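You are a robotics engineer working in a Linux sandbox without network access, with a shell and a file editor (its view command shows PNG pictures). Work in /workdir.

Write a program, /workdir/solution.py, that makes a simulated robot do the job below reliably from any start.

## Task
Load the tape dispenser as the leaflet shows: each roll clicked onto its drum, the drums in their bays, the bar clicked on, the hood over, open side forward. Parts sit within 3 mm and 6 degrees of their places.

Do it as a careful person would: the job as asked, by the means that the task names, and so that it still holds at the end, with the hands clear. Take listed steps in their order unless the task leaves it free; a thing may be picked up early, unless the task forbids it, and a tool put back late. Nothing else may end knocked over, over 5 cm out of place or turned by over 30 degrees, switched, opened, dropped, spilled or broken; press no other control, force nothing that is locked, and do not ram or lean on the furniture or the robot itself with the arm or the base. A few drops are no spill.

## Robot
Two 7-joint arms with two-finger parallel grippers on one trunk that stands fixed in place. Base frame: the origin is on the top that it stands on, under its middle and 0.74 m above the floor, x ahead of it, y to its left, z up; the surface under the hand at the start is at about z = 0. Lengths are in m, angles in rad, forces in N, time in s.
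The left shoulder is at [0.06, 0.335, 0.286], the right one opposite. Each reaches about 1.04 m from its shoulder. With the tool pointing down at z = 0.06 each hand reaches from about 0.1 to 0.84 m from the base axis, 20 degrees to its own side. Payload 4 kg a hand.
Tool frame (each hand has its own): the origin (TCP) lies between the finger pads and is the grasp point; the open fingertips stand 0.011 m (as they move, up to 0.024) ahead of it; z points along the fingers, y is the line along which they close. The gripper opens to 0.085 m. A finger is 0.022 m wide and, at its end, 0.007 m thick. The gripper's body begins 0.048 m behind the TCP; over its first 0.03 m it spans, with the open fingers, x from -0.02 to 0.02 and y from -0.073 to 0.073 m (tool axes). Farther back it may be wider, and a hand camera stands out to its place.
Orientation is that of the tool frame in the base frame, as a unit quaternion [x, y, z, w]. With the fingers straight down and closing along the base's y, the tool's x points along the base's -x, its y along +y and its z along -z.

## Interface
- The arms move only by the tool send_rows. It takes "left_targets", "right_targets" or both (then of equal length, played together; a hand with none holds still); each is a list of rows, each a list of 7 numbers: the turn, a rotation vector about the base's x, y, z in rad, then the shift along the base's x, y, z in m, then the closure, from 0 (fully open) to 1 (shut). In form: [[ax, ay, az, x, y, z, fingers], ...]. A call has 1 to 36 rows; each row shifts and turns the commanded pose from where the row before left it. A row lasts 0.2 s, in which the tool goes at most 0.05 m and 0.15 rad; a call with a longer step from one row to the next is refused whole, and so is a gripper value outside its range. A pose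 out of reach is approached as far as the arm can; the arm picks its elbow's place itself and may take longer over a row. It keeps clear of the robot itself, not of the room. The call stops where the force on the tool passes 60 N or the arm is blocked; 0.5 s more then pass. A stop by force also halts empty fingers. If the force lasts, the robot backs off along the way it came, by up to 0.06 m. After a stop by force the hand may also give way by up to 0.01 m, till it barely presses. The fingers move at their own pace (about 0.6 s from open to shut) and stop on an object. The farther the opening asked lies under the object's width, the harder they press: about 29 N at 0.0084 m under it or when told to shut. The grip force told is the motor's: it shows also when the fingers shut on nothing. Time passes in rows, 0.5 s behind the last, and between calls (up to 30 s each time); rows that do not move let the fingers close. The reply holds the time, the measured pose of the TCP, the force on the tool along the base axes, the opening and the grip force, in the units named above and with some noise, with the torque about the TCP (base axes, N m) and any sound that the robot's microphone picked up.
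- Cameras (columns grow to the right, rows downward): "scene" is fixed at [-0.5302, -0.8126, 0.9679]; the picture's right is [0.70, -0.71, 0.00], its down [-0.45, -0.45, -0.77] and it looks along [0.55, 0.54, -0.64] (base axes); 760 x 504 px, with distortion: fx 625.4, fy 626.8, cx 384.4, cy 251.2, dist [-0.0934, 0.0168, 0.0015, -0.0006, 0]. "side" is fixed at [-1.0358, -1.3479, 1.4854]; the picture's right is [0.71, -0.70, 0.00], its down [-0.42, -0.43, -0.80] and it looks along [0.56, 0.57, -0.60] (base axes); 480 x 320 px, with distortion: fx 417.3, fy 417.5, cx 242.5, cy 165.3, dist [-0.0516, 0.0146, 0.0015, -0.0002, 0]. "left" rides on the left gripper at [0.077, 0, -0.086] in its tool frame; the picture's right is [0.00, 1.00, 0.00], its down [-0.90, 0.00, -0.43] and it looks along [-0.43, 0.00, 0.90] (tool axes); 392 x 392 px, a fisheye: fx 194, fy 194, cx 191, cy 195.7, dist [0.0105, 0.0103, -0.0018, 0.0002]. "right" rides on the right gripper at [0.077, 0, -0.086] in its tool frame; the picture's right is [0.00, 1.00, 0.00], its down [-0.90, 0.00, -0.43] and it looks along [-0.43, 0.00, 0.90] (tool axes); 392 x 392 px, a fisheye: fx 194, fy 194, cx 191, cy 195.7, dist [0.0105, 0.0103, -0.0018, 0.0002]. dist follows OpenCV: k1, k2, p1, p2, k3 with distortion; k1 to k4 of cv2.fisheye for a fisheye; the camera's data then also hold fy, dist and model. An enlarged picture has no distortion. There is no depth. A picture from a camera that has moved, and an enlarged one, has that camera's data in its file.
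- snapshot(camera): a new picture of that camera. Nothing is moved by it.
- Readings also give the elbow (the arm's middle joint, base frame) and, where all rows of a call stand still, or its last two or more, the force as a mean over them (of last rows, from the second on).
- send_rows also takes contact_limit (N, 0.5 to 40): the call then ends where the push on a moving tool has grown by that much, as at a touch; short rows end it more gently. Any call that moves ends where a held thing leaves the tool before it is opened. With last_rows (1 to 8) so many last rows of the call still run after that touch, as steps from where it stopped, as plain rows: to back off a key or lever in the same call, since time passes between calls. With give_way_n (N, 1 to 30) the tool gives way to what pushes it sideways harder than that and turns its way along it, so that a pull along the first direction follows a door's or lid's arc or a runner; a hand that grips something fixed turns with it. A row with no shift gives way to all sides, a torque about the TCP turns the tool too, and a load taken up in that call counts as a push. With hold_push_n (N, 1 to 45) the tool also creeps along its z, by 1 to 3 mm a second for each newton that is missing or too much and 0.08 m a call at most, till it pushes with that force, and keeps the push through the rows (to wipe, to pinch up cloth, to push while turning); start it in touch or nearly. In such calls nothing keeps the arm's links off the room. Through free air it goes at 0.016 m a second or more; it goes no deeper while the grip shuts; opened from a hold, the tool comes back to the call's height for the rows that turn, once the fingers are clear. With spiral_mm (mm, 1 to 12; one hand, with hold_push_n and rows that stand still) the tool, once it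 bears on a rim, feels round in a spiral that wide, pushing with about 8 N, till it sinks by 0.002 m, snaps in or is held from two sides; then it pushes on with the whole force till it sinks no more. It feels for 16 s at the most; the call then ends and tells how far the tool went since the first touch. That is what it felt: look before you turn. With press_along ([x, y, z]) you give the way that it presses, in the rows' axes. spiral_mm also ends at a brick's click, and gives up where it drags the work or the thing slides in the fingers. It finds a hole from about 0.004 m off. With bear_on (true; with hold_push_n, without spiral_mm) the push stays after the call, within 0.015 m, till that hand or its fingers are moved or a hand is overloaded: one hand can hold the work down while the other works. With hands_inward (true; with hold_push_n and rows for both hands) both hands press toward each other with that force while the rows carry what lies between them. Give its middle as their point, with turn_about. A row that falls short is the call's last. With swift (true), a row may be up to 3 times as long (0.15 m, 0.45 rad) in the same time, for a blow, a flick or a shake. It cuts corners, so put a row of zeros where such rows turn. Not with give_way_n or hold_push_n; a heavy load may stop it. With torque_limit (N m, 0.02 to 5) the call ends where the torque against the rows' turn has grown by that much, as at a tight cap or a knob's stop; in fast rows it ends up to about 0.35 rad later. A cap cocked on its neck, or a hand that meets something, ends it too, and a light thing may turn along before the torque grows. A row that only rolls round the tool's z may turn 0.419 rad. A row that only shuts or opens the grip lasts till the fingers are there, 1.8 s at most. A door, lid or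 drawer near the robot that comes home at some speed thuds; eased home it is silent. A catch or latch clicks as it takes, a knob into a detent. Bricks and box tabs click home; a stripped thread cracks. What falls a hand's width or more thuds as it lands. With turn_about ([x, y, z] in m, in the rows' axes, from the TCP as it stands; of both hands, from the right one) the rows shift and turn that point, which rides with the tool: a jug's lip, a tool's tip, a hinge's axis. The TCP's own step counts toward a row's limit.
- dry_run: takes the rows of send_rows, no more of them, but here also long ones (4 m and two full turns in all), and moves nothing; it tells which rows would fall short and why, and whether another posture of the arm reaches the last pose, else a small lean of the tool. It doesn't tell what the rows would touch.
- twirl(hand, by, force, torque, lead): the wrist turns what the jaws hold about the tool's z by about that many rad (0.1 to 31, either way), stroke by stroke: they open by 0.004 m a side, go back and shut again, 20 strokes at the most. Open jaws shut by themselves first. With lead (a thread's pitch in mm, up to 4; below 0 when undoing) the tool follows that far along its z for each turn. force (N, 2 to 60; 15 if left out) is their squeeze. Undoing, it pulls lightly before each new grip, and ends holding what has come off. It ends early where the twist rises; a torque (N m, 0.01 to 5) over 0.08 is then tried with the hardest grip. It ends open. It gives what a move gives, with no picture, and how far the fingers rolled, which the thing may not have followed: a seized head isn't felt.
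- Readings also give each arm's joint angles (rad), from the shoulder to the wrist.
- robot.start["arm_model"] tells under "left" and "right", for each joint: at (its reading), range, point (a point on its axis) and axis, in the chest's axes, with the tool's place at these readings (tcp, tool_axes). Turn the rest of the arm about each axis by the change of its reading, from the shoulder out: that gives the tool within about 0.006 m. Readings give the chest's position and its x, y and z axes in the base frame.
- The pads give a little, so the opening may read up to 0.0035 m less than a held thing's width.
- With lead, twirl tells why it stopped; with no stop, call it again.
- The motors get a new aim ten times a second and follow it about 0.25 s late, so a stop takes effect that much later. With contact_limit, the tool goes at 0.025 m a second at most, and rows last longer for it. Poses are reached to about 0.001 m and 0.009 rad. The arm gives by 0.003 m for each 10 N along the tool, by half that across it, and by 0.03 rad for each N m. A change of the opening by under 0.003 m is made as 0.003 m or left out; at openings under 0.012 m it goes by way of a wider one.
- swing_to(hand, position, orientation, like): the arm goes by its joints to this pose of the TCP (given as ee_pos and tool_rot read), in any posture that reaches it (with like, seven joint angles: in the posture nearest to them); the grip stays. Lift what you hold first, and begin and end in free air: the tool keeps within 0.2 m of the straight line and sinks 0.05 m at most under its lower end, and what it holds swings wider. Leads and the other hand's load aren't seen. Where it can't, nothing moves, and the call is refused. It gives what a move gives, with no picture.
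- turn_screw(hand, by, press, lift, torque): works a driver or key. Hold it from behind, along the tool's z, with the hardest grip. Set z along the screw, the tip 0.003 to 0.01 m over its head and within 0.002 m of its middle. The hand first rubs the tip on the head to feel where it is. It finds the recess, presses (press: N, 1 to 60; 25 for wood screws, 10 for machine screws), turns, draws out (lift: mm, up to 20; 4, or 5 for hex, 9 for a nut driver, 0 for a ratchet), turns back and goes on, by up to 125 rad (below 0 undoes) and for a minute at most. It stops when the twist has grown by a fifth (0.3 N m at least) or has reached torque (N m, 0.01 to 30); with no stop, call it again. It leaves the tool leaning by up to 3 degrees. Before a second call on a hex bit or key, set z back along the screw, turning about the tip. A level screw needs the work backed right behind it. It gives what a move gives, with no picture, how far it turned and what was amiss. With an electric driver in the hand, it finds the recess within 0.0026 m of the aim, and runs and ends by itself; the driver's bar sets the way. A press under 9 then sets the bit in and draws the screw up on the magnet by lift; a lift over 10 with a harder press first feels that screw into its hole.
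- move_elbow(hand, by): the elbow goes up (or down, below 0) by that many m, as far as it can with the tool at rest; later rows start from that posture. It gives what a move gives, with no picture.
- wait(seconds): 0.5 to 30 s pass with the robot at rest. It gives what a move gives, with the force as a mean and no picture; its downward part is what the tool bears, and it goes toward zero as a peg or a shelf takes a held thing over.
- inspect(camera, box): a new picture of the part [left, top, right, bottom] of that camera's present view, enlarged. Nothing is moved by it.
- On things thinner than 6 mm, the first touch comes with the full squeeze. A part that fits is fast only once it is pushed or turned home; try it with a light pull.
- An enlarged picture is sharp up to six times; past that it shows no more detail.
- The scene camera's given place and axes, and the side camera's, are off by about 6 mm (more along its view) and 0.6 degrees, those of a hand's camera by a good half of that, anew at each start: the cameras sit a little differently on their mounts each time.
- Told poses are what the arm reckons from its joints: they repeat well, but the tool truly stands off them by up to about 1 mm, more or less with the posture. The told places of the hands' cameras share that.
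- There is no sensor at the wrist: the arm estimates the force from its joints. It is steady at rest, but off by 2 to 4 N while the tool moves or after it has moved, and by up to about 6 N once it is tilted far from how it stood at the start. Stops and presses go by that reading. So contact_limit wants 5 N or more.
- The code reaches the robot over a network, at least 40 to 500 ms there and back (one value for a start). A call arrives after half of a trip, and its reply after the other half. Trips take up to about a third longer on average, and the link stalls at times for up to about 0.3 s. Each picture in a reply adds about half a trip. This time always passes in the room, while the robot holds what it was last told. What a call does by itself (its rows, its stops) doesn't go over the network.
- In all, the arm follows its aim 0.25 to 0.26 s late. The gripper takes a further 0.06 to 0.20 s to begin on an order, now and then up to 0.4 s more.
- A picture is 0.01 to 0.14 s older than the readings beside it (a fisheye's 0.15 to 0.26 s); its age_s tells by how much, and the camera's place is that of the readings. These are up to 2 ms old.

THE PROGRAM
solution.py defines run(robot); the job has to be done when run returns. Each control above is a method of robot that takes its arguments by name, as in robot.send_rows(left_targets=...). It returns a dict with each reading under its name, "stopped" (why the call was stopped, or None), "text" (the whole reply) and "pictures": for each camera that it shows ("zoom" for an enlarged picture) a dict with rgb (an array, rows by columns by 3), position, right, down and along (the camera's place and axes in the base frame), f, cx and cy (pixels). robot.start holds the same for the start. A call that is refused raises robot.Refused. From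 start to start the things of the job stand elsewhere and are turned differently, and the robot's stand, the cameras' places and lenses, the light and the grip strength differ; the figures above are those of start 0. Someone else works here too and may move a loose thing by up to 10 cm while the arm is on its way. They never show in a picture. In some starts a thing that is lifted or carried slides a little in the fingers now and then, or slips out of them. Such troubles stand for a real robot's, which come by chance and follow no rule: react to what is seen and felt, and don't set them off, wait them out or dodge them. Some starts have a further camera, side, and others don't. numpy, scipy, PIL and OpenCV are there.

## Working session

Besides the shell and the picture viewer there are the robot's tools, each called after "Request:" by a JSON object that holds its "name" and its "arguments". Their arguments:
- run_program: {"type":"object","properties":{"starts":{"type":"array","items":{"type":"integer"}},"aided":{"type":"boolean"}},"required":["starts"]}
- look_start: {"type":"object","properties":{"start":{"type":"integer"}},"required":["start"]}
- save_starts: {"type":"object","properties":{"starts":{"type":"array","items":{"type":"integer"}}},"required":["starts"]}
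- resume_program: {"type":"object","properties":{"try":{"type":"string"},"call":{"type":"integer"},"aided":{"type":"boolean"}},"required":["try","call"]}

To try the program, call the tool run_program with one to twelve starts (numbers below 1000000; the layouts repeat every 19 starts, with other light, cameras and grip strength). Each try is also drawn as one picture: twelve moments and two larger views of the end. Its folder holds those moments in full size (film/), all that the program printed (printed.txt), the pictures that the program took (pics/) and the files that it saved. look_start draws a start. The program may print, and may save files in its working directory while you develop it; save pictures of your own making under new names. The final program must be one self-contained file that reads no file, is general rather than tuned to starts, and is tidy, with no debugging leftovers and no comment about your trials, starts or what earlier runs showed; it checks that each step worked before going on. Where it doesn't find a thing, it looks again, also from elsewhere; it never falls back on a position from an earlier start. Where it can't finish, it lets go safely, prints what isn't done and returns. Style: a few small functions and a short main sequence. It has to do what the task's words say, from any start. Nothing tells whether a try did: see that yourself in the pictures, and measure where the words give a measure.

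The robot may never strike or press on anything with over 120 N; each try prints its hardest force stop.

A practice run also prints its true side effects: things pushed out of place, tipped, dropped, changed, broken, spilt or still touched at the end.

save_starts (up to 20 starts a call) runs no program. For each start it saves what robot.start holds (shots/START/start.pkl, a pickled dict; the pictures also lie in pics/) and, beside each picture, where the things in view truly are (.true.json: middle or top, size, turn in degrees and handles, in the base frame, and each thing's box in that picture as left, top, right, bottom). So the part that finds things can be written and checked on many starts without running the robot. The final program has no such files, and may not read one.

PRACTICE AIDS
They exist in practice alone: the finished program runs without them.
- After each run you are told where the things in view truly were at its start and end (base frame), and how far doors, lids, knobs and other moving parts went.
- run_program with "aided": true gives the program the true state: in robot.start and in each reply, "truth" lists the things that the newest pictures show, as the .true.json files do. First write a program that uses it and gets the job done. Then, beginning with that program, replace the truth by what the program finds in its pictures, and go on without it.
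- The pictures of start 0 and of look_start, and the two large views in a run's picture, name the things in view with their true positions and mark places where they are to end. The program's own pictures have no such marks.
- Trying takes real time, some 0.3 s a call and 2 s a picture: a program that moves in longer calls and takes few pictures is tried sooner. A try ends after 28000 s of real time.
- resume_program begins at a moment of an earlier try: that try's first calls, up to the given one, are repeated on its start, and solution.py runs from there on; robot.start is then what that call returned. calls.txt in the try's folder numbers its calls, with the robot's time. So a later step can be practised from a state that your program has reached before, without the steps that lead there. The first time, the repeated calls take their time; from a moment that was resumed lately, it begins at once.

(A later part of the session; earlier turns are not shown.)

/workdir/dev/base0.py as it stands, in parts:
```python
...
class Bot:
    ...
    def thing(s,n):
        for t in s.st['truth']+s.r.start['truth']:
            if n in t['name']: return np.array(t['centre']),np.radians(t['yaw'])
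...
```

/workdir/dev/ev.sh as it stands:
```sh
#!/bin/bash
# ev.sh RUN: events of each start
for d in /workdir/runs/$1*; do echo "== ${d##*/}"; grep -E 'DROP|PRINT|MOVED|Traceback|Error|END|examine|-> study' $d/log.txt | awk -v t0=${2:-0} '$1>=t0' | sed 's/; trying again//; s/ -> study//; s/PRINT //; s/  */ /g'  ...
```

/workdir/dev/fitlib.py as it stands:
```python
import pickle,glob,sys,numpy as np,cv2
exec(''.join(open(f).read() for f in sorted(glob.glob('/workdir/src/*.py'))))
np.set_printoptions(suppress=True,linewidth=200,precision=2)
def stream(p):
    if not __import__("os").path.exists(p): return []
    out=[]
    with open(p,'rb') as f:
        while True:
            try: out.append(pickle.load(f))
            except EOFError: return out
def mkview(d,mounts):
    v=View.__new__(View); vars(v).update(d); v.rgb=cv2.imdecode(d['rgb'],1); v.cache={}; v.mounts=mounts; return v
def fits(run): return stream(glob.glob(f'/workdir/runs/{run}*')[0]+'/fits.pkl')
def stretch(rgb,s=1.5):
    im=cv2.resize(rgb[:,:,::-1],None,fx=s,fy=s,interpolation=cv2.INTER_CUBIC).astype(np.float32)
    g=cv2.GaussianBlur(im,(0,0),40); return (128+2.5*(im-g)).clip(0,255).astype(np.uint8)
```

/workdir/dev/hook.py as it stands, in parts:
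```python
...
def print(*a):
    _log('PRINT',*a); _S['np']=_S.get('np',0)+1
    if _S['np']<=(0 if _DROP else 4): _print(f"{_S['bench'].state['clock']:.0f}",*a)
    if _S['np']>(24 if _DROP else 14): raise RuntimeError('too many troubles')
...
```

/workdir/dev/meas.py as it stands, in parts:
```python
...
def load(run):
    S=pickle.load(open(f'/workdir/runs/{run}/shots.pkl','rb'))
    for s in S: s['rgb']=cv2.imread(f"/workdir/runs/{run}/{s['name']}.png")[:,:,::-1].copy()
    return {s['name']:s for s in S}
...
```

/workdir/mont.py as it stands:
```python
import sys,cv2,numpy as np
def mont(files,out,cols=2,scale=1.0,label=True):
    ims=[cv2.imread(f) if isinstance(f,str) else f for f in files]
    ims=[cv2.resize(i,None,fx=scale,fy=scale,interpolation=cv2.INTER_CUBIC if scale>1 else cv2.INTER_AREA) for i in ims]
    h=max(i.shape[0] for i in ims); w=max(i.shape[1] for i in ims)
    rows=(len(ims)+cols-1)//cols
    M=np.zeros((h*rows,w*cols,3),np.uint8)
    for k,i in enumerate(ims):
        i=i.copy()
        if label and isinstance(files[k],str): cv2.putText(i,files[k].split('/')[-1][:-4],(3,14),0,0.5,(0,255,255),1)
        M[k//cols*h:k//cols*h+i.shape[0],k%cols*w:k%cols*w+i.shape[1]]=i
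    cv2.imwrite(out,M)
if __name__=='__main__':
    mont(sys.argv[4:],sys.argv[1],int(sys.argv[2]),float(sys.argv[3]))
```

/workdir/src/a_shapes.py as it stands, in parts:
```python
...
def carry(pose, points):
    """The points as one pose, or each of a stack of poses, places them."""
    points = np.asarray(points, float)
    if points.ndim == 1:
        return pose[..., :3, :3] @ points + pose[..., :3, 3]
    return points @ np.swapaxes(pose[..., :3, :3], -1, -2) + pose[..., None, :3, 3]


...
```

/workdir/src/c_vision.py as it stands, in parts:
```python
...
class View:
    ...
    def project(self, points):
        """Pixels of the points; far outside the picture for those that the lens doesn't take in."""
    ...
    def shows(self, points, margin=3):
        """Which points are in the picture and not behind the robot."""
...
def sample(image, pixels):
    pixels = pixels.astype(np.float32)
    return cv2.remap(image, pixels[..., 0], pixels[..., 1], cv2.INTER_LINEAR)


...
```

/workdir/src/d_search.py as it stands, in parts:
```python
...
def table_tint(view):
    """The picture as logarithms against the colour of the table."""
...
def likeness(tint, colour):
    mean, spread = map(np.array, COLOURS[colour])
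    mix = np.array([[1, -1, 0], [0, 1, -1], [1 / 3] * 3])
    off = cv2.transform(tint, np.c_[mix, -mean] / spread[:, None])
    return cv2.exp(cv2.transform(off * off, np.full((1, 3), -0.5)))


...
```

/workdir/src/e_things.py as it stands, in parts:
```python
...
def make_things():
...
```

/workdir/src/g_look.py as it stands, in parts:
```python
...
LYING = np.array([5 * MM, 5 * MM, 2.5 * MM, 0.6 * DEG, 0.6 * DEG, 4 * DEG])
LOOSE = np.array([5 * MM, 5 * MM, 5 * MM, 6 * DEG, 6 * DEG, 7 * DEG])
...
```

View /workdir/view/t.png

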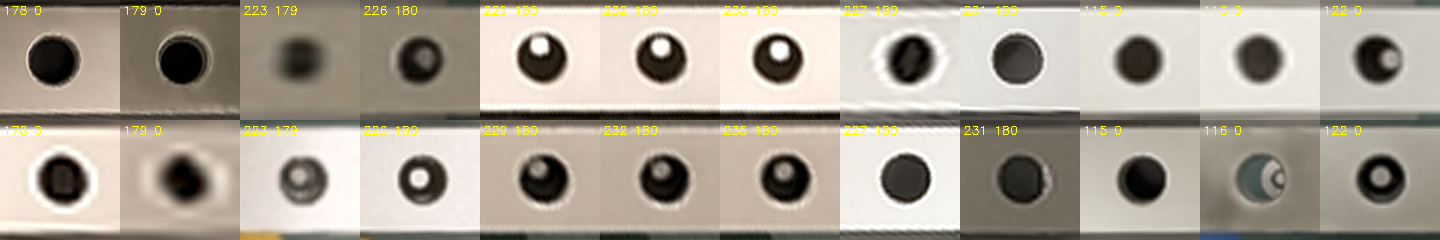

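```bash
cd /workdir; sed -n 684,760p runs/025_start13/log.txt | grep -v "cands\|travel\|judge" | cut -c1-200; echo; grep -n "press bar" -A8 runs/023_start10/log.txt | cut -c1-200; python3 -c "
import json
for t in json.load(open('/workdir/shots/0/pics/000_scene.true.json'))['things']: print(t)"
```

```text
 1172.3 locate_load 16.0 32.7
 1172.3   fit#220 bar l1 share 0.76 d [-1.37  1.74 -1.1 ] 1.0deg err [ 1.12 -0.79 -0.17] tilt 178.2/179 yaw -173.0/7.0 0.0s
 1172.3   fit#221 dispenser l1 share 0.65 d [ 0.36  1.01 -0.35] 0.3deg err [0.34 0.37 0.01] tilt 0.5/0 yaw 7.6/8.0 0.1s
 1172.3   fit#222 dispenser l1 share 0.66 d [ 0.33  1.35 -0.86] 0.3deg err [ 0.31  0.71 -0.51] tilt 0.5/0 yaw 7.6/8.0 0.1s
 1175.0 sink off [ 0.46 -0.24 63.93] [ 0.21 -0.34  0.22]
 1180.8  -> sink True off [ 0.06  0.16 -0.47] [-0.15 -0.13 -0.24] F [0.0, -0.4, 1.3]
 1180.8 locate_load 16.0 32.7
 1180.8   fit#223 bar l1 share 0.92 d [-0.12  0.24 -0.39] 0.4deg err [ 0.54  0.47 -0.27] tilt 179.2/179 yaw -172.3/8.0 0.0s
 1180.8   fit#224 dispenser l1 share 0.66 d [0.15 0.27 0.28] 0.1deg err [0.5  0.64 0.28] tilt 0.5/0 yaw 7.6/8.0 0.1s
 1180.8   fit#225 dispenser l1 share 0.66 d [0.17 0.26 0.38] 0.1deg err [0.51 0.64 0.38] tilt 0.5/0 yaw 7.6/8.0 0.1s
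 1180.8 sink off [-0.28  0.11 18.79] [-0.12 -0.32  0.1 ]
 1183.5  -> sink True off [ 0.22 -0.09 -0.91] [-0.15  0.13  0.11] F [-0.5, 0.8, 1.5]
 1184.4   width left 16.0/32.7 -> 25.3/0.0
 1187.4   fit#226 bar l1 share 0.96 d [-0.65 -0.15 -1.64] 1.0deg err [ 0.03  0.26 -0.69] tilt 178.5/180 yaw -172.4/8.0 0.1s
 1187.4   offsets bar 0.7 -1.6 1.0
 1187.4 press bar
 1196.1   fit#227 dispenser l1 share 0.47 d [-0.37 -0.62 -0.24] 0.5deg err [0.13 0.02 0.04] tilt 0.9/0 yaw 7.6/8.0 0.1s
 1196.1   fit#228 dispenser l1 share 0.49 d [-0.38 -0.63 -0.35] 0.5deg err [ 0.12  0.01 -0.07] tilt 0.9/0 yaw 7.6/8.0 0.1s
 1197.3 sink off [ 0.32 -0.27 42.35] [0.24 0.   0.14]
 1201.7    ! send_rows stopped in row 18 (left hand): the force on the tool changed by as much as was asked; the   
 1201.7  -> sink True off [ 0.22 -0.07  0.75] [-0.17  0.06 -0.03] F [-0.6, -1.0, 1.8]
 1207.4    ! send_rows stopped in row 2 (left hand): the held thing left the tool; the commanded pose is now the   
 1208.6  -> press click False
 1208.6 PRINT the bar didn't click; beginning the step anew
 1208.6 find bar
 1208.6 study bar [ 0.23 -0.06  0.06]
 1208.6   fit#229 bar r2 share 0.89 d [-0.59 -0.38  0.51] 1.5deg err [-0.55 -0.12 -0.19] tilt 179.4/180 yaw -172.5/8.0 0.1s
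 1208.6  -> study True
 1208.6   offsets bar 0.8 -1.2 0.5
 1208.6 press bar
 1211.4   fit#230 dispenser l1 share 0.49 d [-0.07  0.27 -0.15] 0.4deg err [ 0.06  0.29 -0.11] tilt 1.1/0 yaw 7.4/8.0 0.1s
 1211.4   fit#231 dispenser l1 share 0.49 d [-0.08  0.27 -0.19] 0.4deg err [ 0.05  0.28 -0.15] tilt 1.1/0 yaw 7.3/8.0 0.1s
 1212.6 sink off [-0.4  -0.15 41.6 ] [ 0.22  0.23 -0.06]
 1217.0    ! send_rows stopped in row 18 (left hand): the force on the tool changed by as much as was asked; the   
 1217.0  -> sink True off [-0.1   0.15  1.  ] [-0.32 -0.21 -0.07] F [0.0, 0.4, 2.3]
 1223.2    ! send_rows stopped in row 2 (left hand): the held thing left the tool; the commanded pose is now the   
 1224.3  -> press click False
 1224.3 PRINT the bar didn't click; beginning the step anew
 1224.3 find bar
 1224.3 study bar [ 0.23 -0.06  0.06]
 1224.3   fit#232 bar r2 share 0.90 d [ 0.05  0.62 -0.93] 0.2deg err [-1.5   0.51 -1.12] tilt 179.5/180 yaw -172.4/8.0 0.1s
 1224.3  -> study True
 1224.3   offsets bar 0.5 -2.1 0.7
 1224.3 press bar
 1227.1   fit#233 dispenser l1 share 0.49 d [ 0.04 -0.12 -0.31] 0.1deg err [ 0.09  0.17 -0.42] tilt 1.2/0 yaw 7.3/8.0 0.1s
 1227.1   fit#234 dispenser l1 share 0.49 d [ 0.02 -0.09 -0.41] 0.1deg err [ 0.08  0.2  -0.52] tilt 1.2/0 yaw 7.3/8.0 0.1s
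 1228.3 sink off [ 0.2  -0.15 42.15] [-0.05 -0.04 -0.08]
 1232.5  -> sink True off [ 0.4  -0.35  1.15] [-0.05 -0.04 -0.08] F [-0.4, 2.0, 6.1]
 1238.6    ! send_rows stopped in row 2 (left hand): the held thing left the tool; the commanded pose is now the   
 1239.8  -> press click False
 1239.8 PRINT the bar didn't click; beginning the step anew
 1239.8 find bar
 1239.8 study bar [ 0.23 -0.06  0.06]
 1239.8   fit#235 bar r2 share 0.94 d [-0.42  0.97 -1.53] 0.4deg err [-1.92  1.47 -2.65] tilt 179.4/180 yaw -172.7/8.0 0.1s
 1239.8  -> study True
 1239.8   offsets bar 1.6 -3.4 0.9
 1239.8 press bar
 1242.6   fit#236 dispenser l1 share 0.48 d [ 0.18 -0.56  0.35] 0.3deg err [ 0.27 -0.39 -0.06] tilt 1.1/0 yaw 7.6/8.0 0.1s
 1242.6   fit#237 dispenser l1 share 0.48 d [ 0.22 -0.65  0.54] 0.3deg err [ 0.32 -0.48  0.12] tilt 1.1/0 yaw 7.6/8.0 0.1s
 1243.8 sink off [-0.41 -0.46 41.7 ] [-0.22  0.02 -0.19]
 1248.2    ! send_rows stopped in row 18 (left hand): the force on the tool changed by as much as was asked; the   
 1248.2  -> sink True off [ 0.49 -0.56  0.7 ] [-0.22  0.02 -0.19] F [0.0, 1.4, 3.3]
 1254.4    ! send_rows stopped in row 2 (left hand): the held thing left the tool; the commanded pose is now the   
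 1255.5  -> press click False
 1255.5 PRINT Giving up: the bar didn't click. Not done: the bar, the hood.
 1255.5 END cpu 208.427454651

344:  705.2 press bar
345-  706.6 travel left [ 1.18  0.19  0.    1.96 -0.    1.   -1.83] [0.19 0.01 0.22] 0deg
346-  715.6   fit#123 dispenser l1 share 0.66 d [ 0.41 -0.6   0.24] 0.4deg err [ 0.29 -0.54  1.01] tilt 0.3/0 yaw -52.2/-53.0 0.1s
347-  715.6   fit#124 dispenser l1 share 0.66 d [ 0.41 -0.61  0.3 ] 0.4deg err [ 0.29 -0.56  1.06] tilt 0.3/0 yaw -52.2/-53.0 0.1s
348-  717.1 sink off [ 0.25 -0.54 42.88] [-0.32  0.1   0.01]
349-  721.4    ! send_rows stopped in row 18 (left hand): the force on the tool changed by as much as was asked; the   
350-  721.4  -> sink True off [-0.75  0.06  2.18] [ 0.05 -0.26  0.01] F [-1.2, -1.2, 3.0]
351-  723.0    ! send_rows  snap 
352-  723.9    ! send_rows stopped in row 2 (left hand): the held thing left the tool; the commanded pose is now the   
{'name': 'bench tape dispenser', 'centre': [0.244, -0.004, 0.042], 'size': [0.21, 0.172, 0.084], 'yaw': 168.0, 'tilt': 0, 'foot_top_z': [0.0, 0.084], 'box': [312, 216, 411, 298]}
{'name': 'yellow drum', 'centre': [0.416, 0.412, 0.023], 'size': [0.068, 0.068, 0.038], 'yaw': -105.0, 'tilt': 0, 'foot_top_z': [0.004, 0.042], 'box': [296, 151, 325, 170]}
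{'name': 'red drum', 'centre': [0.389, 0.314, 0.029], 'size': [0.068, 0.068, 0.05], 'yaw': -105.0, 'tilt': 0, 'foot_top_z': [0.004, 0.054], 'box': [311, 165, 342, 188]}
{'name': 'blue drum', 'centre': [0.362, 0.216, 0.035], 'size': [0.068, 0.068, 0.062], 'yaw': -105.0, 'tilt': 0, 'foot_top_z': [0.004, 0.066], 'box': [327, 178, 359, 207]}
{'name': 'clear dust hood', 'centre': [0.394, -0.314, 0.068], 'size': [0.184, 0.11, 0.135], 'yaw': -96.0, 'tilt': 0, 'foot_top_z': [0.0, 0.135], 'box': [468, 233, 571, 331]}
{'name': 'narrow tape roll', 'centre': [0.22, 0.457, 0.006], 'size': [0.091, 0.091, 0.012], 'yaw': -78.0, 'tilt': 0, 'foot_top_z': [0.0, 0.012], 'box': [242, 174, 262, 196]}
{'name': 'medium tape roll', 'centre': [0.194, 0.219, 0.012], 'size': [0.091, 0.091, 0.024], 'yaw': 33.0, 'tilt': 0, 'foot_top_z': [0.0, 0.024], 'box': [273, 211, 311, 241]}
{'name': 'wide tape roll', 'centre': [0.167, -0.235, 0.018], 'size': [0.091, 0.091, 0.036], 'yaw': -107.0, 'tilt': 0, 'foot_top_z': [0.0, 0.036]}
{'name': 'tape rest bar', 'centre': [0.168, -0.464, 0.006], 'size': [0.176, 0.016, 0.012], 'yaw': -44.0, 'tilt': 0, 'foot_top_z': [0.0, 0.012], 'box': [462, 385, 555, 397]}
{'name': 'leaflet', 'centre': [0.603, 0.048, 0.133], 'size': [0.42, 0.193, 0.265], 'yaw': -93.0, 'tilt': 0, 'foot_top_z': [0.0, 0.265], 'box': [372, 70, 541, 224]}
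{'name': 'loading board', 'centre': [0.389, 0.314, 0.007], 'size': [0.3, 0.096, 0.014], 'yaw': -105.0, 'tilt': 0, 'foot_top_z': [0.0, 0.014], 'box': [289, 150, 367, 217]}
```

```bash
cd /workdir; cat > dev/tone.py <<'E'
exec(open('/workdir/dev/fitlib.py').read())
import collections
T=make_things(); res=collections.defaultdict(list)
def tone(thing,views,pose):
    out=[]
    for v in views:
        tint=table_tint(v); t=[]
        for c,p in thing.shape.paint.items():
            p=carry(pose,p); p=p[v.shows(p)]
            if len(p): t.append(np.mean(sample(likeness(tint,c),v.project(p)[None])))
        out.append(min(t,default=0))
    return out
for d in sorted(glob.glob('/workdir/runs/02[2-5]*')):
    last=None
    for f in stream(d+'/fits.pkl'):
        if f['rival'] or f['pivot'] is not None or not f['truth'] or f['share']<.45: continue
        th=T[f['name']]
        if not th.grasps: continue
        if len(f['views'])<2 and f['share']<.7: continue
        if not (np.allclose(f['spread'],LOOSE) or np.allclose(f['spread'],LYING) or (th.mark and len(f['views'])>1)): continue
        e=np.linalg.norm(carry(f['pose'],th.middle)-f['truth']['centre'])*1000
        key=(f['name'],len(f['views']),round(e))
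        if key==last: continue
        last=key
        t=tone(th,[mkview(v,f['mounts']) for v in f['views']],f['pose'])
        res[f['name'].split()[-1] if 'roll' in f['name'] else f['name'],e<7].append((round(float(np.max(t)),2),round(float(np.mean(t)),2),round(f['share'],2),round(e),d[-11:],f['n']))
for k in sorted(res):
    r=sorted(res[k],reverse=not k[1]); print(k,len(r),'median',r[len(r)//2][:2],r[:4])
E
python3 dev/tone.py; python3 - <<'E'
import json,glob
print({min(t['foot_top_z'][0] for t in json.load(open(f))['things']) for f in glob.glob('/workdir/shots/*/pics/000_scene.true.json')})
E
```

```text
('bar', np.True_) 35 median (0.77, 0.55) [(0.19, 0.08, 0.59, 5, '025_start13', 207), (0.28, 0.28, 0.9, 4, '025_start13', 177), (0.39, 0.39, 0.87, 7, '025_start13', 176), (0.41, 0.41, 0.91, 4, '025_start13', 174)]
('blue drum', np.True_) 19 median (0.46, 0.46) [(0.12, 0.12, 0.73, 1, '/022_start4', 114), (0.13, 0.13, 0.86, 1, '023_start10', 36), (0.14, 0.14, 0.72, 2, '/022_start1', 137), (0.21, 0.21, 0.79, 2, '023_start11', 38)]
('hood', np.False_) 9 median (0.59, 0.22) [(0.66, 0.45, 0.48, 674, '025_start14', 519), (0.63, 0.44, 0.61, 672, '025_start14', 520), (0.62, 0.44, 0.6, 672, '025_start14', 419), (0.6, 0.22, 0.45, 997, '025_start14', 634)]
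('hood', np.True_) 16 median (0.7, 0.7) [(0.53, 0.38, 0.54, 2, '/023_start7', 25), (0.54, 0.54, 0.75, 2, '025_start14', 232), (0.63, 0.51, 0.46, 2, '/022_start2', 44), (0.64, 0.63, 0.47, 1, '/023_start8', 25)]
('loaded blue drum', np.True_) 11 median (0.07, 0.07) [(0.0, 0.0, 0.71, 0, '023_start11', 120), (0.0, 0.0, 0.73, 1, '025_start14', 154), (0.0, 0.0, 0.74, 1, '023_start10', 100), (0.01, 0.01, 0.73, 2, '/023_start7', 116)]
('loaded red drum', np.True_) 11 median (0.06, 0.06) [(0.0, 0.0, 0.72, 1, '025_start17', 99), (0.01, 0.01, 0.72, 2, '/022_start4', 100), (0.04, 0.04, 0.7, 1, '023_start11', 84), (0.04, 0.04, 0.72, 3, '/022_start2', 139)]
('loaded yellow drum', np.True_) 2 median (0.55, 0.46) [(0.48, 0.4, 0.59, 1, '025_start13', 59), (0.55, 0.46, 0.65, 1, '025_start14', 89)]
('red drum', np.False_) 1 median (0.25, 0.25) [(0.25, 0.25, 0.71, 11, '/023_start8', 208)]
('red drum', np.True_) 24 median (0.55, 0.55) [(0.06, 0.06, 0.72, 1, '/023_start9', 74), (0.15, 0.15, 0.88, 2, '023_start11', 34), (0.16, 0.16, 0.83, 1, '025_start14', 35), (0.17, 0.17, 0.82, 2, '025_start16', 38)]
('roll', np.False_) 10 median (0.35, 0.35) [(0.77, 0.38, 0.53, 671, '025_start17', 157), (0.73, 0.66, 0.46, 426, '/023_start8', 151), (0.65, 0.43, 0.52, 671, '025_start17', 146), (0.63, 0.41, 0.46, 664, '025_start17', 176)]
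('roll', np.True_) 55 median (0.53, 0.53) [(0.0, 0.0, 0.8, 1, '025_start16', 78), (0.01, 0.01, 0.92, 1, '/024_start8', 1), (0.27, 0.27, 1.0, 1, '/022_start1', 41), (0.33, 0.33, 0.88, 2, '/023_start8', 37)]
('yellow drum', np.True_) 18 median (0.19, 0.19) [(0.11, 0.11, 0.87, 2, '023_start11', 30), (0.12, 0.12, 0.92, 1, '025_start16', 31), (0.13, 0.13, 0.78, 1, '025_start13', 32), (0.13, 0.13, 0.92, 3, '/022_start5', 28)]
{0.0}
```

```bash
cd /workdir; cat dev/sim.py; cat dev/fallen.py; cat dev/simall.sh
```

```text
"""sim.py STARTS [seed] [-v]: the planner on true poses with a kinematic robot"""
import sys,pickle,glob,time,numpy as np
exec(''.join(open(f).read() for f in sorted(glob.glob('/workdir/src/*.py'))))
np.set_printoptions(suppress=True,linewidth=200,precision=2)
LAY=pickle.load(open('/workdir/dev/layouts.pkl','rb')); V='-v' in sys.argv
NAMES={'bench tape dispenser':'dispenser','clear dust hood':'hood','narrow tape roll':'12 mm roll','medium tape roll':'24 mm roll','wide tape roll':'36 mm roll','tape rest bar':'bar','loading board':'board','sealed tape carton':'carton'}
class Fake:
    class Refused(Exception): pass
    def __init__(s,n):
        s.start=pickle.load(open(f'/workdir/shots/{n}/start.pkl','rb')); s.ch={h:Chain(s.start,h) for h in SIDES}
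        s.q={h:np.array(s.start[h+'_joint angles']) for h in SIDES}; s.w={h:OPEN for h in SIDES}; s.n=0
    def reply(s,**k):
        r=dict(stopped=None,**k); s.n+=1
        for h in SIDES:
            p=s.ch[h].forward(s.q[h])[0][0]
            r.update({h+'_ee_pos':p[:3,3],h+'_tool_rot':Rotation.from_matrix(p[:3,:3]).as_quat(),h+'_joint angles':s.q[h].copy(),h+'_gripper_width':s.w[h],h+'_finger_force':2})
        return r
    def swing_to(s,hand,like,**k): s.q[hand]=np.array(like); return s.reply()
    def send_rows(s,**k):
        for h in SIDES:
            if rows:=k.get(h+'_targets'):
                rows=np.array(rows); p=s.ch[h].forward(s.q[h])[0][0]; t=rows[:,:6].sum(0)
                if np.abs(t).max()>1e-6:
                    p[:3,:3]=Rotation.from_rotvec(t[:3]).as_matrix()@p[:3,:3]; p[:3,3]+=t[3:]; s.q[h]=s.ch[h].solve(p[None],s.q[h])[0][0]
                if rows[-1,6]<1: s.w[h]=(1-rows[-1,6])*OPEN
                elif s.grab: s.w[h]=s.grab
        return s.reply(heard='snap' if 'hold_push_n' in k else None)
    grab=0
_th=Hand.take_hold
def _t(self,t,g):
    self.bench.robot.grab=g.width; _th(self,t,g); self.bench.robot.grab=0
    LOG.append(f"{self.side[0].upper()}{np.degrees(np.arccos(-np.clip(self.pose[2,2],-1,1))):.0f}")
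Hand.take_hold=_t
def locate(bench,hand,thing,*a,**k):
    if thing.soft and hand.load is not thing and thing.centre[2]>thing.middle[2]+0.003 and not any(h.load is thing for h in bench.hands): pass
    return True
def locate_load(*a,**k): return True
def find(bench,thing): LOG.append('FIND '+thing.name); thing.sure=True
def _wrap(name,show):
    f=globals()[name]
    def g(*a,**k):
        x=show(*a,**k)
        if x: LOG.append(x)
        if V: _p(name,x)
        return f(*a,**k)
    globals()[name]=g
_p=print
def print(*a):
    LOG.append('!!'+str(a[0]).split(';')[0]); 
    if V: _p(*a)
    if sum(l.startswith('!!') for l in LOG)>5: raise RuntimeError('stuck')
sh=lambda t:t.name.replace('loaded ','+').replace(' drum','').replace(' mm roll','')
_wrap('pick',lambda b,t,*a,**k:'| '+sh(t)); _wrap('hand_over',lambda *a,**k:'>'); _wrap('set_down',lambda *a,**k:'down')
_sink=sink
def sink(hand,t,s):
    x=f"v{np.degrees(np.arccos(-np.clip(t[2,2],-1,1))):.0f}" if hand.load else f"p{hand.side[0]}{np.degrees(np.arccos(-np.clip(t[2,2],-1,1))):.0f}"
    if LOG[-1][0]!=x[0]: LOG.append(x)
    return _sink(hand,t,s)
def setup(n,seed=0):
    r=Fake(n); b=Bench(r); b.state.update(r.reply()); rng=np.random.default_rng(seed*100+n)
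    for name,(c,yaw,z) in LAY[n].items():
        t=b.things[NAMES.get(name,name)]; t.pose,t.sure=frame((c[0],c[1],z+.006*(t.name=='bar')),Z*yaw*DEG),True
    if seed:
        for t in b.things.values():
            if t.grasps and t.pose is not None and (t.pose[2,3]<0.002 or t.name=='bar'):
                tree=cKDTree(np.vstack([carry(o.pose,o.shape.skin)[:,:2] for o in b.things.values() if o.pose is not None and o is not t]+[circle(x,y,.05,0)[:,:2] for x,y in((.06,.335),(.06,-.335),(0,0))]))
                for _ in range(20):
                    a=rng.uniform(0,7); p=frame(rng.uniform(.03,.1)*np.array([np.cos(a),np.sin(a),0]))@t.pose@spin(rng.normal()*.3)
                    if tree.query(carry(p,t.shape.skin)[:,:2])[0].min()>.02 and p[0,3]>0: t.pose=p; break
    b.floor=FLOOR if 'FLOOR' in globals() else .145
    return b
if __name__=='__main__':
    seed=int(sys.argv[2]) if len(sys.argv)>2 and sys.argv[2].isdigit() else 0
    for n in eval(sys.argv[1]):
        LOG=[]; b=setup(n,seed); t0=time.time()
        try:
            for st in [(fill_bay,c) for c in ROLL_WIDTH]+[(fit_bar,),(fit_hood,)]: insist(b,*st)
            res='OK'
        except (Trouble,RuntimeError) as e: res='FAIL '+str(e)
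        out=[x for i,x in enumerate(LOG) if not(x.startswith('!!') and x in LOG[:i])]
        _p(n,res,f'{time.time()-t0:.0f}s',' '.join(out),flush=True)
"""fallen.py STARTS: offline planning for things that lie in each of their rests"""
import sys; _a=sys.argv; sys.argv=['x']; __name__='x'
exec(open('/workdir/dev/sim.py').read())
for n in eval(_a[1]):
    rng=np.random.default_rng(n); col=list(ROLL_WIDTH)[n%3]; w=ROLL_WIDTH[col]
    for name,step in ((f'{col} drum',(stand_in_board,None)),(f'{w} mm roll',(load_drum,col)),(f'loaded {col} drum',(fill_bay,col)),('bar',(fit_bar,))):
        if len(_a)>2 and not any(k in name for k in _a[2:]): continue
        for k in range(len(make_things()[name].rests) if 0 else 9):
            LOG=[]; b=setup(n); t=b.things[name]
            if k>=len(t.rests): break
            if k==0 and 'loaded' not in name: continue
            if 'loaded' in name:
                for x in(f'{col} drum',f'{w} mm roll'): b.things[x].pose=None; b.things[x].sure=False
            tree=cKDTree(np.vstack([carry(o.pose,o.shape.skin)[:,:2] for o in b.things.values() if o.pose is not None and o is not t]+[circle(x,y,.05,0)[:,:2] for x,y in((.06,.335),(.06,-.335),(0,0))]))
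            while True:
                p=b.things['leaflet'].pose@frame((rng.uniform(-.4,.4),rng.uniform(-.5,-.15),0),Z*rng.uniform(0,7))@t.rests[k][0]
                if tree.query(carry(p,t.shape.skin)[:,:2])[0].min()>.01: break
            t.pose,t.sure=p,True; t0=time.time()
            try: insist(b,step[0],*((t,w) if step[0] is stand_in_board else step[1:])); res='OK'
            except (Trouble,RuntimeError) as e: res='FAIL '+str(e)
            out=[x for i,x in enumerate(LOG) if not(x.startswith('!!') and x in LOG[:i])]
            _p(n,name,f'{np.degrees(np.arccos(p[2,2])):.0f}',t.centre[:2]*0+p[:2,3],res,f'{time.time()-t0:.0f}s',' '.join(out)[:170],flush=True)
#!/bin/bash
cd /workdir; export OMP_NUM_THREADS=1 OPENBLAS_NUM_THREADS=1
timeout 1500 python3 dev/sim.py "range(0,10)" $1 > /tmp/s1.txt 2>&1 &
timeout 1500 python3 dev/sim.py "range(10,19)" $1 > /tmp/s2.txt 2>&1; wait; cat /tmp/s1.txt /tmp/s2.txt | sed 's/yellow/Y/g; s/red/R/g; s/blue/B/g; s/ | /|/g' | cut -c1-400
```

```bash
cd /workdir; python3 mont.py view/t.png 4 0.6 runs/025_start14/f{418,419,520,634}.jpg runs/025_start17/f{146,157,176}.jpg runs/023_start8/f151.jpg; grep -n "DROP hood" -A40 runs/025_start14/log.txt | cut -c1-170 | grep -v "fit#\|travel" | head -24; grep -E "fit#(418|419|520) " runs/025_start14/log.txt | cut -c1-150
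```

```text
654: 1165.2 DROP hood [ 0.39 -0.01  0.16] 1deg
655- 1168.0 PRINT the hood slipped out; trying again
656- 1168.0 find hood
661- 1190.6   cands [(0.141, 0.4, -0.01), (0.09, 0.18, 0.12), (0.084, 0.32, 0.16), (0.074, 0.32, -0.3)] 0.8s
662- 1190.6 examine hood [0.18 0.12 0.14]
675- 1208.1 study hood [0.18 0.11 0.14]
676- 1208.1 judge 
682- 1208.1  -> judge 0.11 0.02
683- 1208.1  -> study False
684- 1208.1 examine hood [0.32 0.16 0.14]
 1700.8   fit#418 hood r3 share 0.54 d [-0.06  0.01  0.01] 0.0deg err [ 116.14 -670.67  -13.77] tilt 108.9/4 yaw 179.9/-84.0 0.2s
 1717.9   fit#419 hood r2 share 0.60 d [-2.11  8.42  4.02] 7.5deg err [ 114.03 -662.25   -9.75] tilt 101.4/4 yaw 180.0/-84.0 0.1s
 1958.0   fit#520 hood r2 share 0.61 d [-0.1   1.38  0.65] 1.8deg err [ 113.88 -662.42   -9.93] tilt 101.3/4 yaw -0.0/-84.0 0.1s
```

View /workdir/view/t.png

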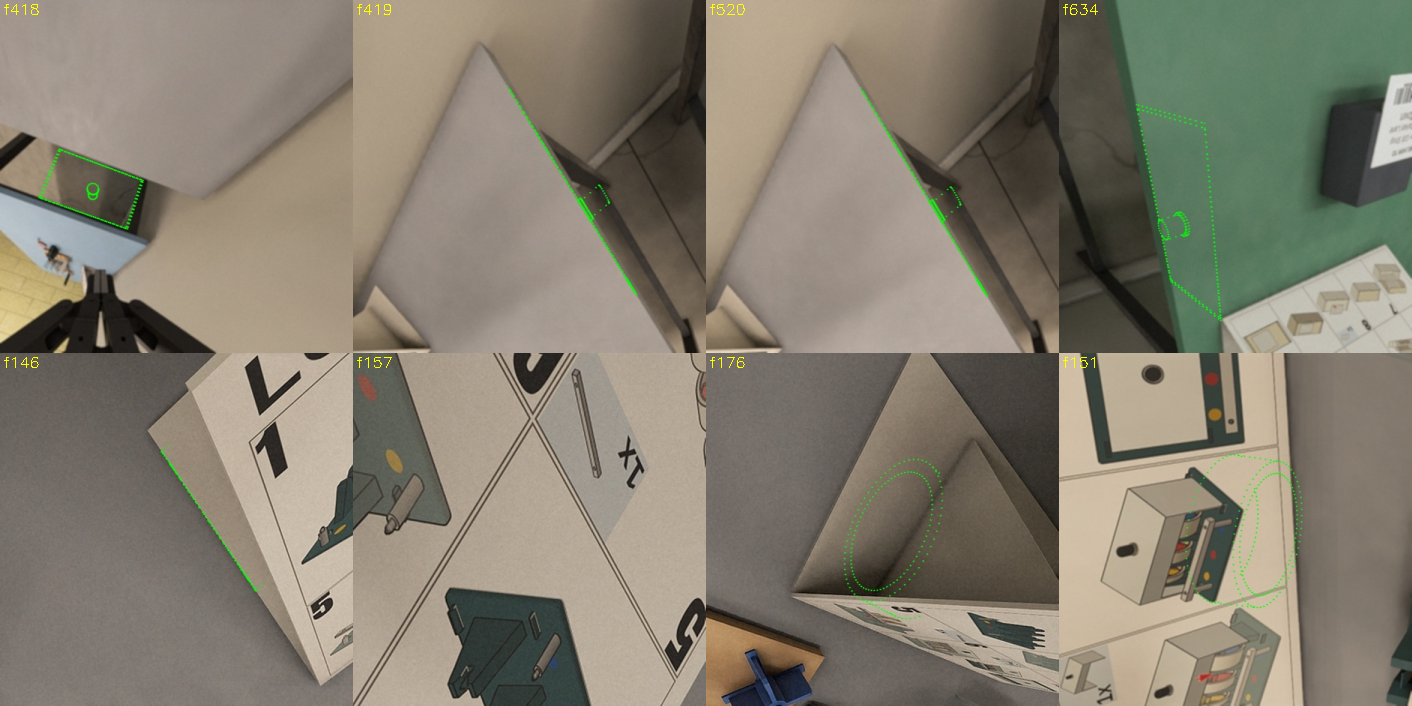

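```bash
cd /workdir; dev/ev.sh 025_start17 | head -40; grep -n "cands\|find \|examine" runs/025_start17/log.txt | sed -n 12,40p | cut -c1-150
```

```text
== 025_start17

 536.3 DROP loaded red drum [ 0.27 -0.17 0.32] 10deg
 539.2 the loaded red drum isn't where it was
 550.9 the loaded red drum slipped out
 569.6 examine loaded red drum [ 0.19 -0.15 0.03] T
 805.3 DROP 36 mm roll [ 0.36 -0.35 0.15] 0deg
 818.3 the 36 mm roll slipped out
 851.3 examine 36 mm roll [0.1 0.43 0.09] F
 873.7 examine 36 mm roll [0.57 0.33 0.06] F
 947.9 examine 36 mm roll [0.52 0.33 0.12] F
 1014.4 examine 36 mm roll [ 0.37 -0.34 0.02] T
 1260.9 the bar slipped out
 1285.3 examine bar [ 0.19 -0.06 0.01] T
 1386.1 the bar didn't click; beginning the step anew T
 1406.4 the bar didn't click; beginning the step anew T
 1426.3 the bar didn't click; beginning the step anew T
 1445.9 Giving up: the bar didn't click. Not done: the bar, the hood.
 1445.9 END cpu 178.129091291
113:  196.1   cands [(0.236, 0.07, 0.48), (0.23, 0.36, -0.35), (0.178, 0.21, 0.33), (0.049, -0.01, 0.43)] 0.0s
259:  550.9 find loaded red drum
264:  569.6   cands [(0.201, 0.19, -0.16), (0.035, 0.14, 0.03), (0.035, 0.15, 0.07), (0.035, 0.29, -0.1)] 10.1s
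265:  569.6 examine loaded red drum [ 0.19 -0.15  0.03]
374:  818.3 find 36 mm roll
379:  851.3   cands [(0.062, 0.1, 0.45), (0.053, 0.57, 0.35), (0.048, 0.52, 0.35), (0.047, 0.19, 0.43)] 0.9s
380:  851.3 examine 36 mm roll [0.1  0.43 0.09]
400:  873.7 examine 36 mm roll [0.57 0.33 0.06]
445:  947.9 examine 36 mm roll [0.52 0.33 0.12]
472: 1014.4   cands [(0.205, 0.37, -0.34), (0.085, 0.35, -0.41), (0.069, 0.16, -0.56), (0.066, -0.02, 0.74)] 7.4s
473: 1014.4 examine 36 mm roll [ 0.37 -0.34  0.02]
574: 1260.9 find bar
580: 1285.3   cands [(0.494, 0.19, -0.06), (0.207, 0.04, 0.14), (0.149, 0.23, -0.0), (0.133, -0.08, -0.29)] 0.9s
581: 1285.3 examine bar [ 0.19 -0.06  0.01]
632: 1386.1 find bar
649: 1406.4 find bar
665: 1426.3 find bar
```

```bash
cd /workdir; grep -B5 "slipped out" runs/023_start{8,9}/log.txt runs/025_start17/log.txt | grep -v "fit#\|travel" | cut -c6-210; grep -h "locate_load" runs/02[35]*/log.txt | awk '$3<11 && $4<6 {print $3, $4}' | sort -k2 -n | uniq -c | head -20
```

```text
023_start8/log.txt-  436.6 put 24 mm roll left
023_start8/log.txt-  440.4 locate_load 7.6 0.1
023_start8/log.txt:  440.4 PRINT the 24 mm roll slipped out; trying again

023_start8/log.txt- 1145.6    ! send_rows stopped in row 1 (right hand): the held thing left the tool; the commanded pose is now the thud 
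023_start8/log.txt- 1145.6 sink off [ 0.04  0.36 90.22] [0.24 0.09 0.26]
023_start8/log.txt: 1153.4 PRINT the red drum slipped out; trying again

023_start9/log.txt-  611.3   hold off [ 0.27  0.11 -0.53] [-0.1   0.4  -0.02  2.39  0.    0.61  0.  ]
023_start9/log.txt-  612.5   width left 27.2/0.1 -> 9.9/42.5
023_start9/log.txt-  615.7    ! send_rows stopped in row 7 (left hand): the held thing left the tool; the commanded pose is now the   
023_start9/log.txt:  615.7 PRINT the blue drum slipped out; trying again

025_start17/log.txt-  539.2 PRINT the loaded red drum isn't where it was; trying again
025_start17/log.txt-  539.2 hand_over left
025_start17/log.txt:  550.9 PRINT the loaded red drum slipped out; trying again

025_start17/log.txt-  805.3 DROP 36 mm roll [ 0.36 -0.35  0.15] 0deg
025_start17/log.txt-  818.3 locate_load 8.7 0.1
025_start17/log.txt:  818.3 PRINT the 36 mm roll slipped out; trying again

025_start17/log.txt- 1251.9   hold off [-0.11 -0.74 -0.05] [ 1.23  0.93 -0.04  1.36 -0.27  0.94 -1.09]
025_start17/log.txt- 1253.4   width left 29.5/0.1 -> 16.1/40.1
025_start17/log.txt- 1257.6 put bar left
025_start17/log.txt- 1260.9    ! swing_to stopped (left hand): the held thing left the tool; the commanded pose is now the measured  thud stopped (left hand): the held thing left the tool; the commanded po
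025_start17/log.txt: 1260.9 PRINT the bar slipped out; trying again
      1 7.6 0.1
      1 7.7 0.1
      1 8.7 0.1
      1 6.7 0.6
      1 8.7 0.7
      1 8.4 0.8
      1 9.2 0.9
      1 9.2 1.1
      3 9.3 1.1
      1 8.0 1.2
      1 8.4 1.3
      1 9.3 1.3
      1 8.0 1.4
      1 9.2 1.4
      1 8.4 1.5
      1 9.5 1.5
      1 8.4 1.6
      1 8.7 1.6
      1 8.9 1.6
      1 9.2 1.6
```

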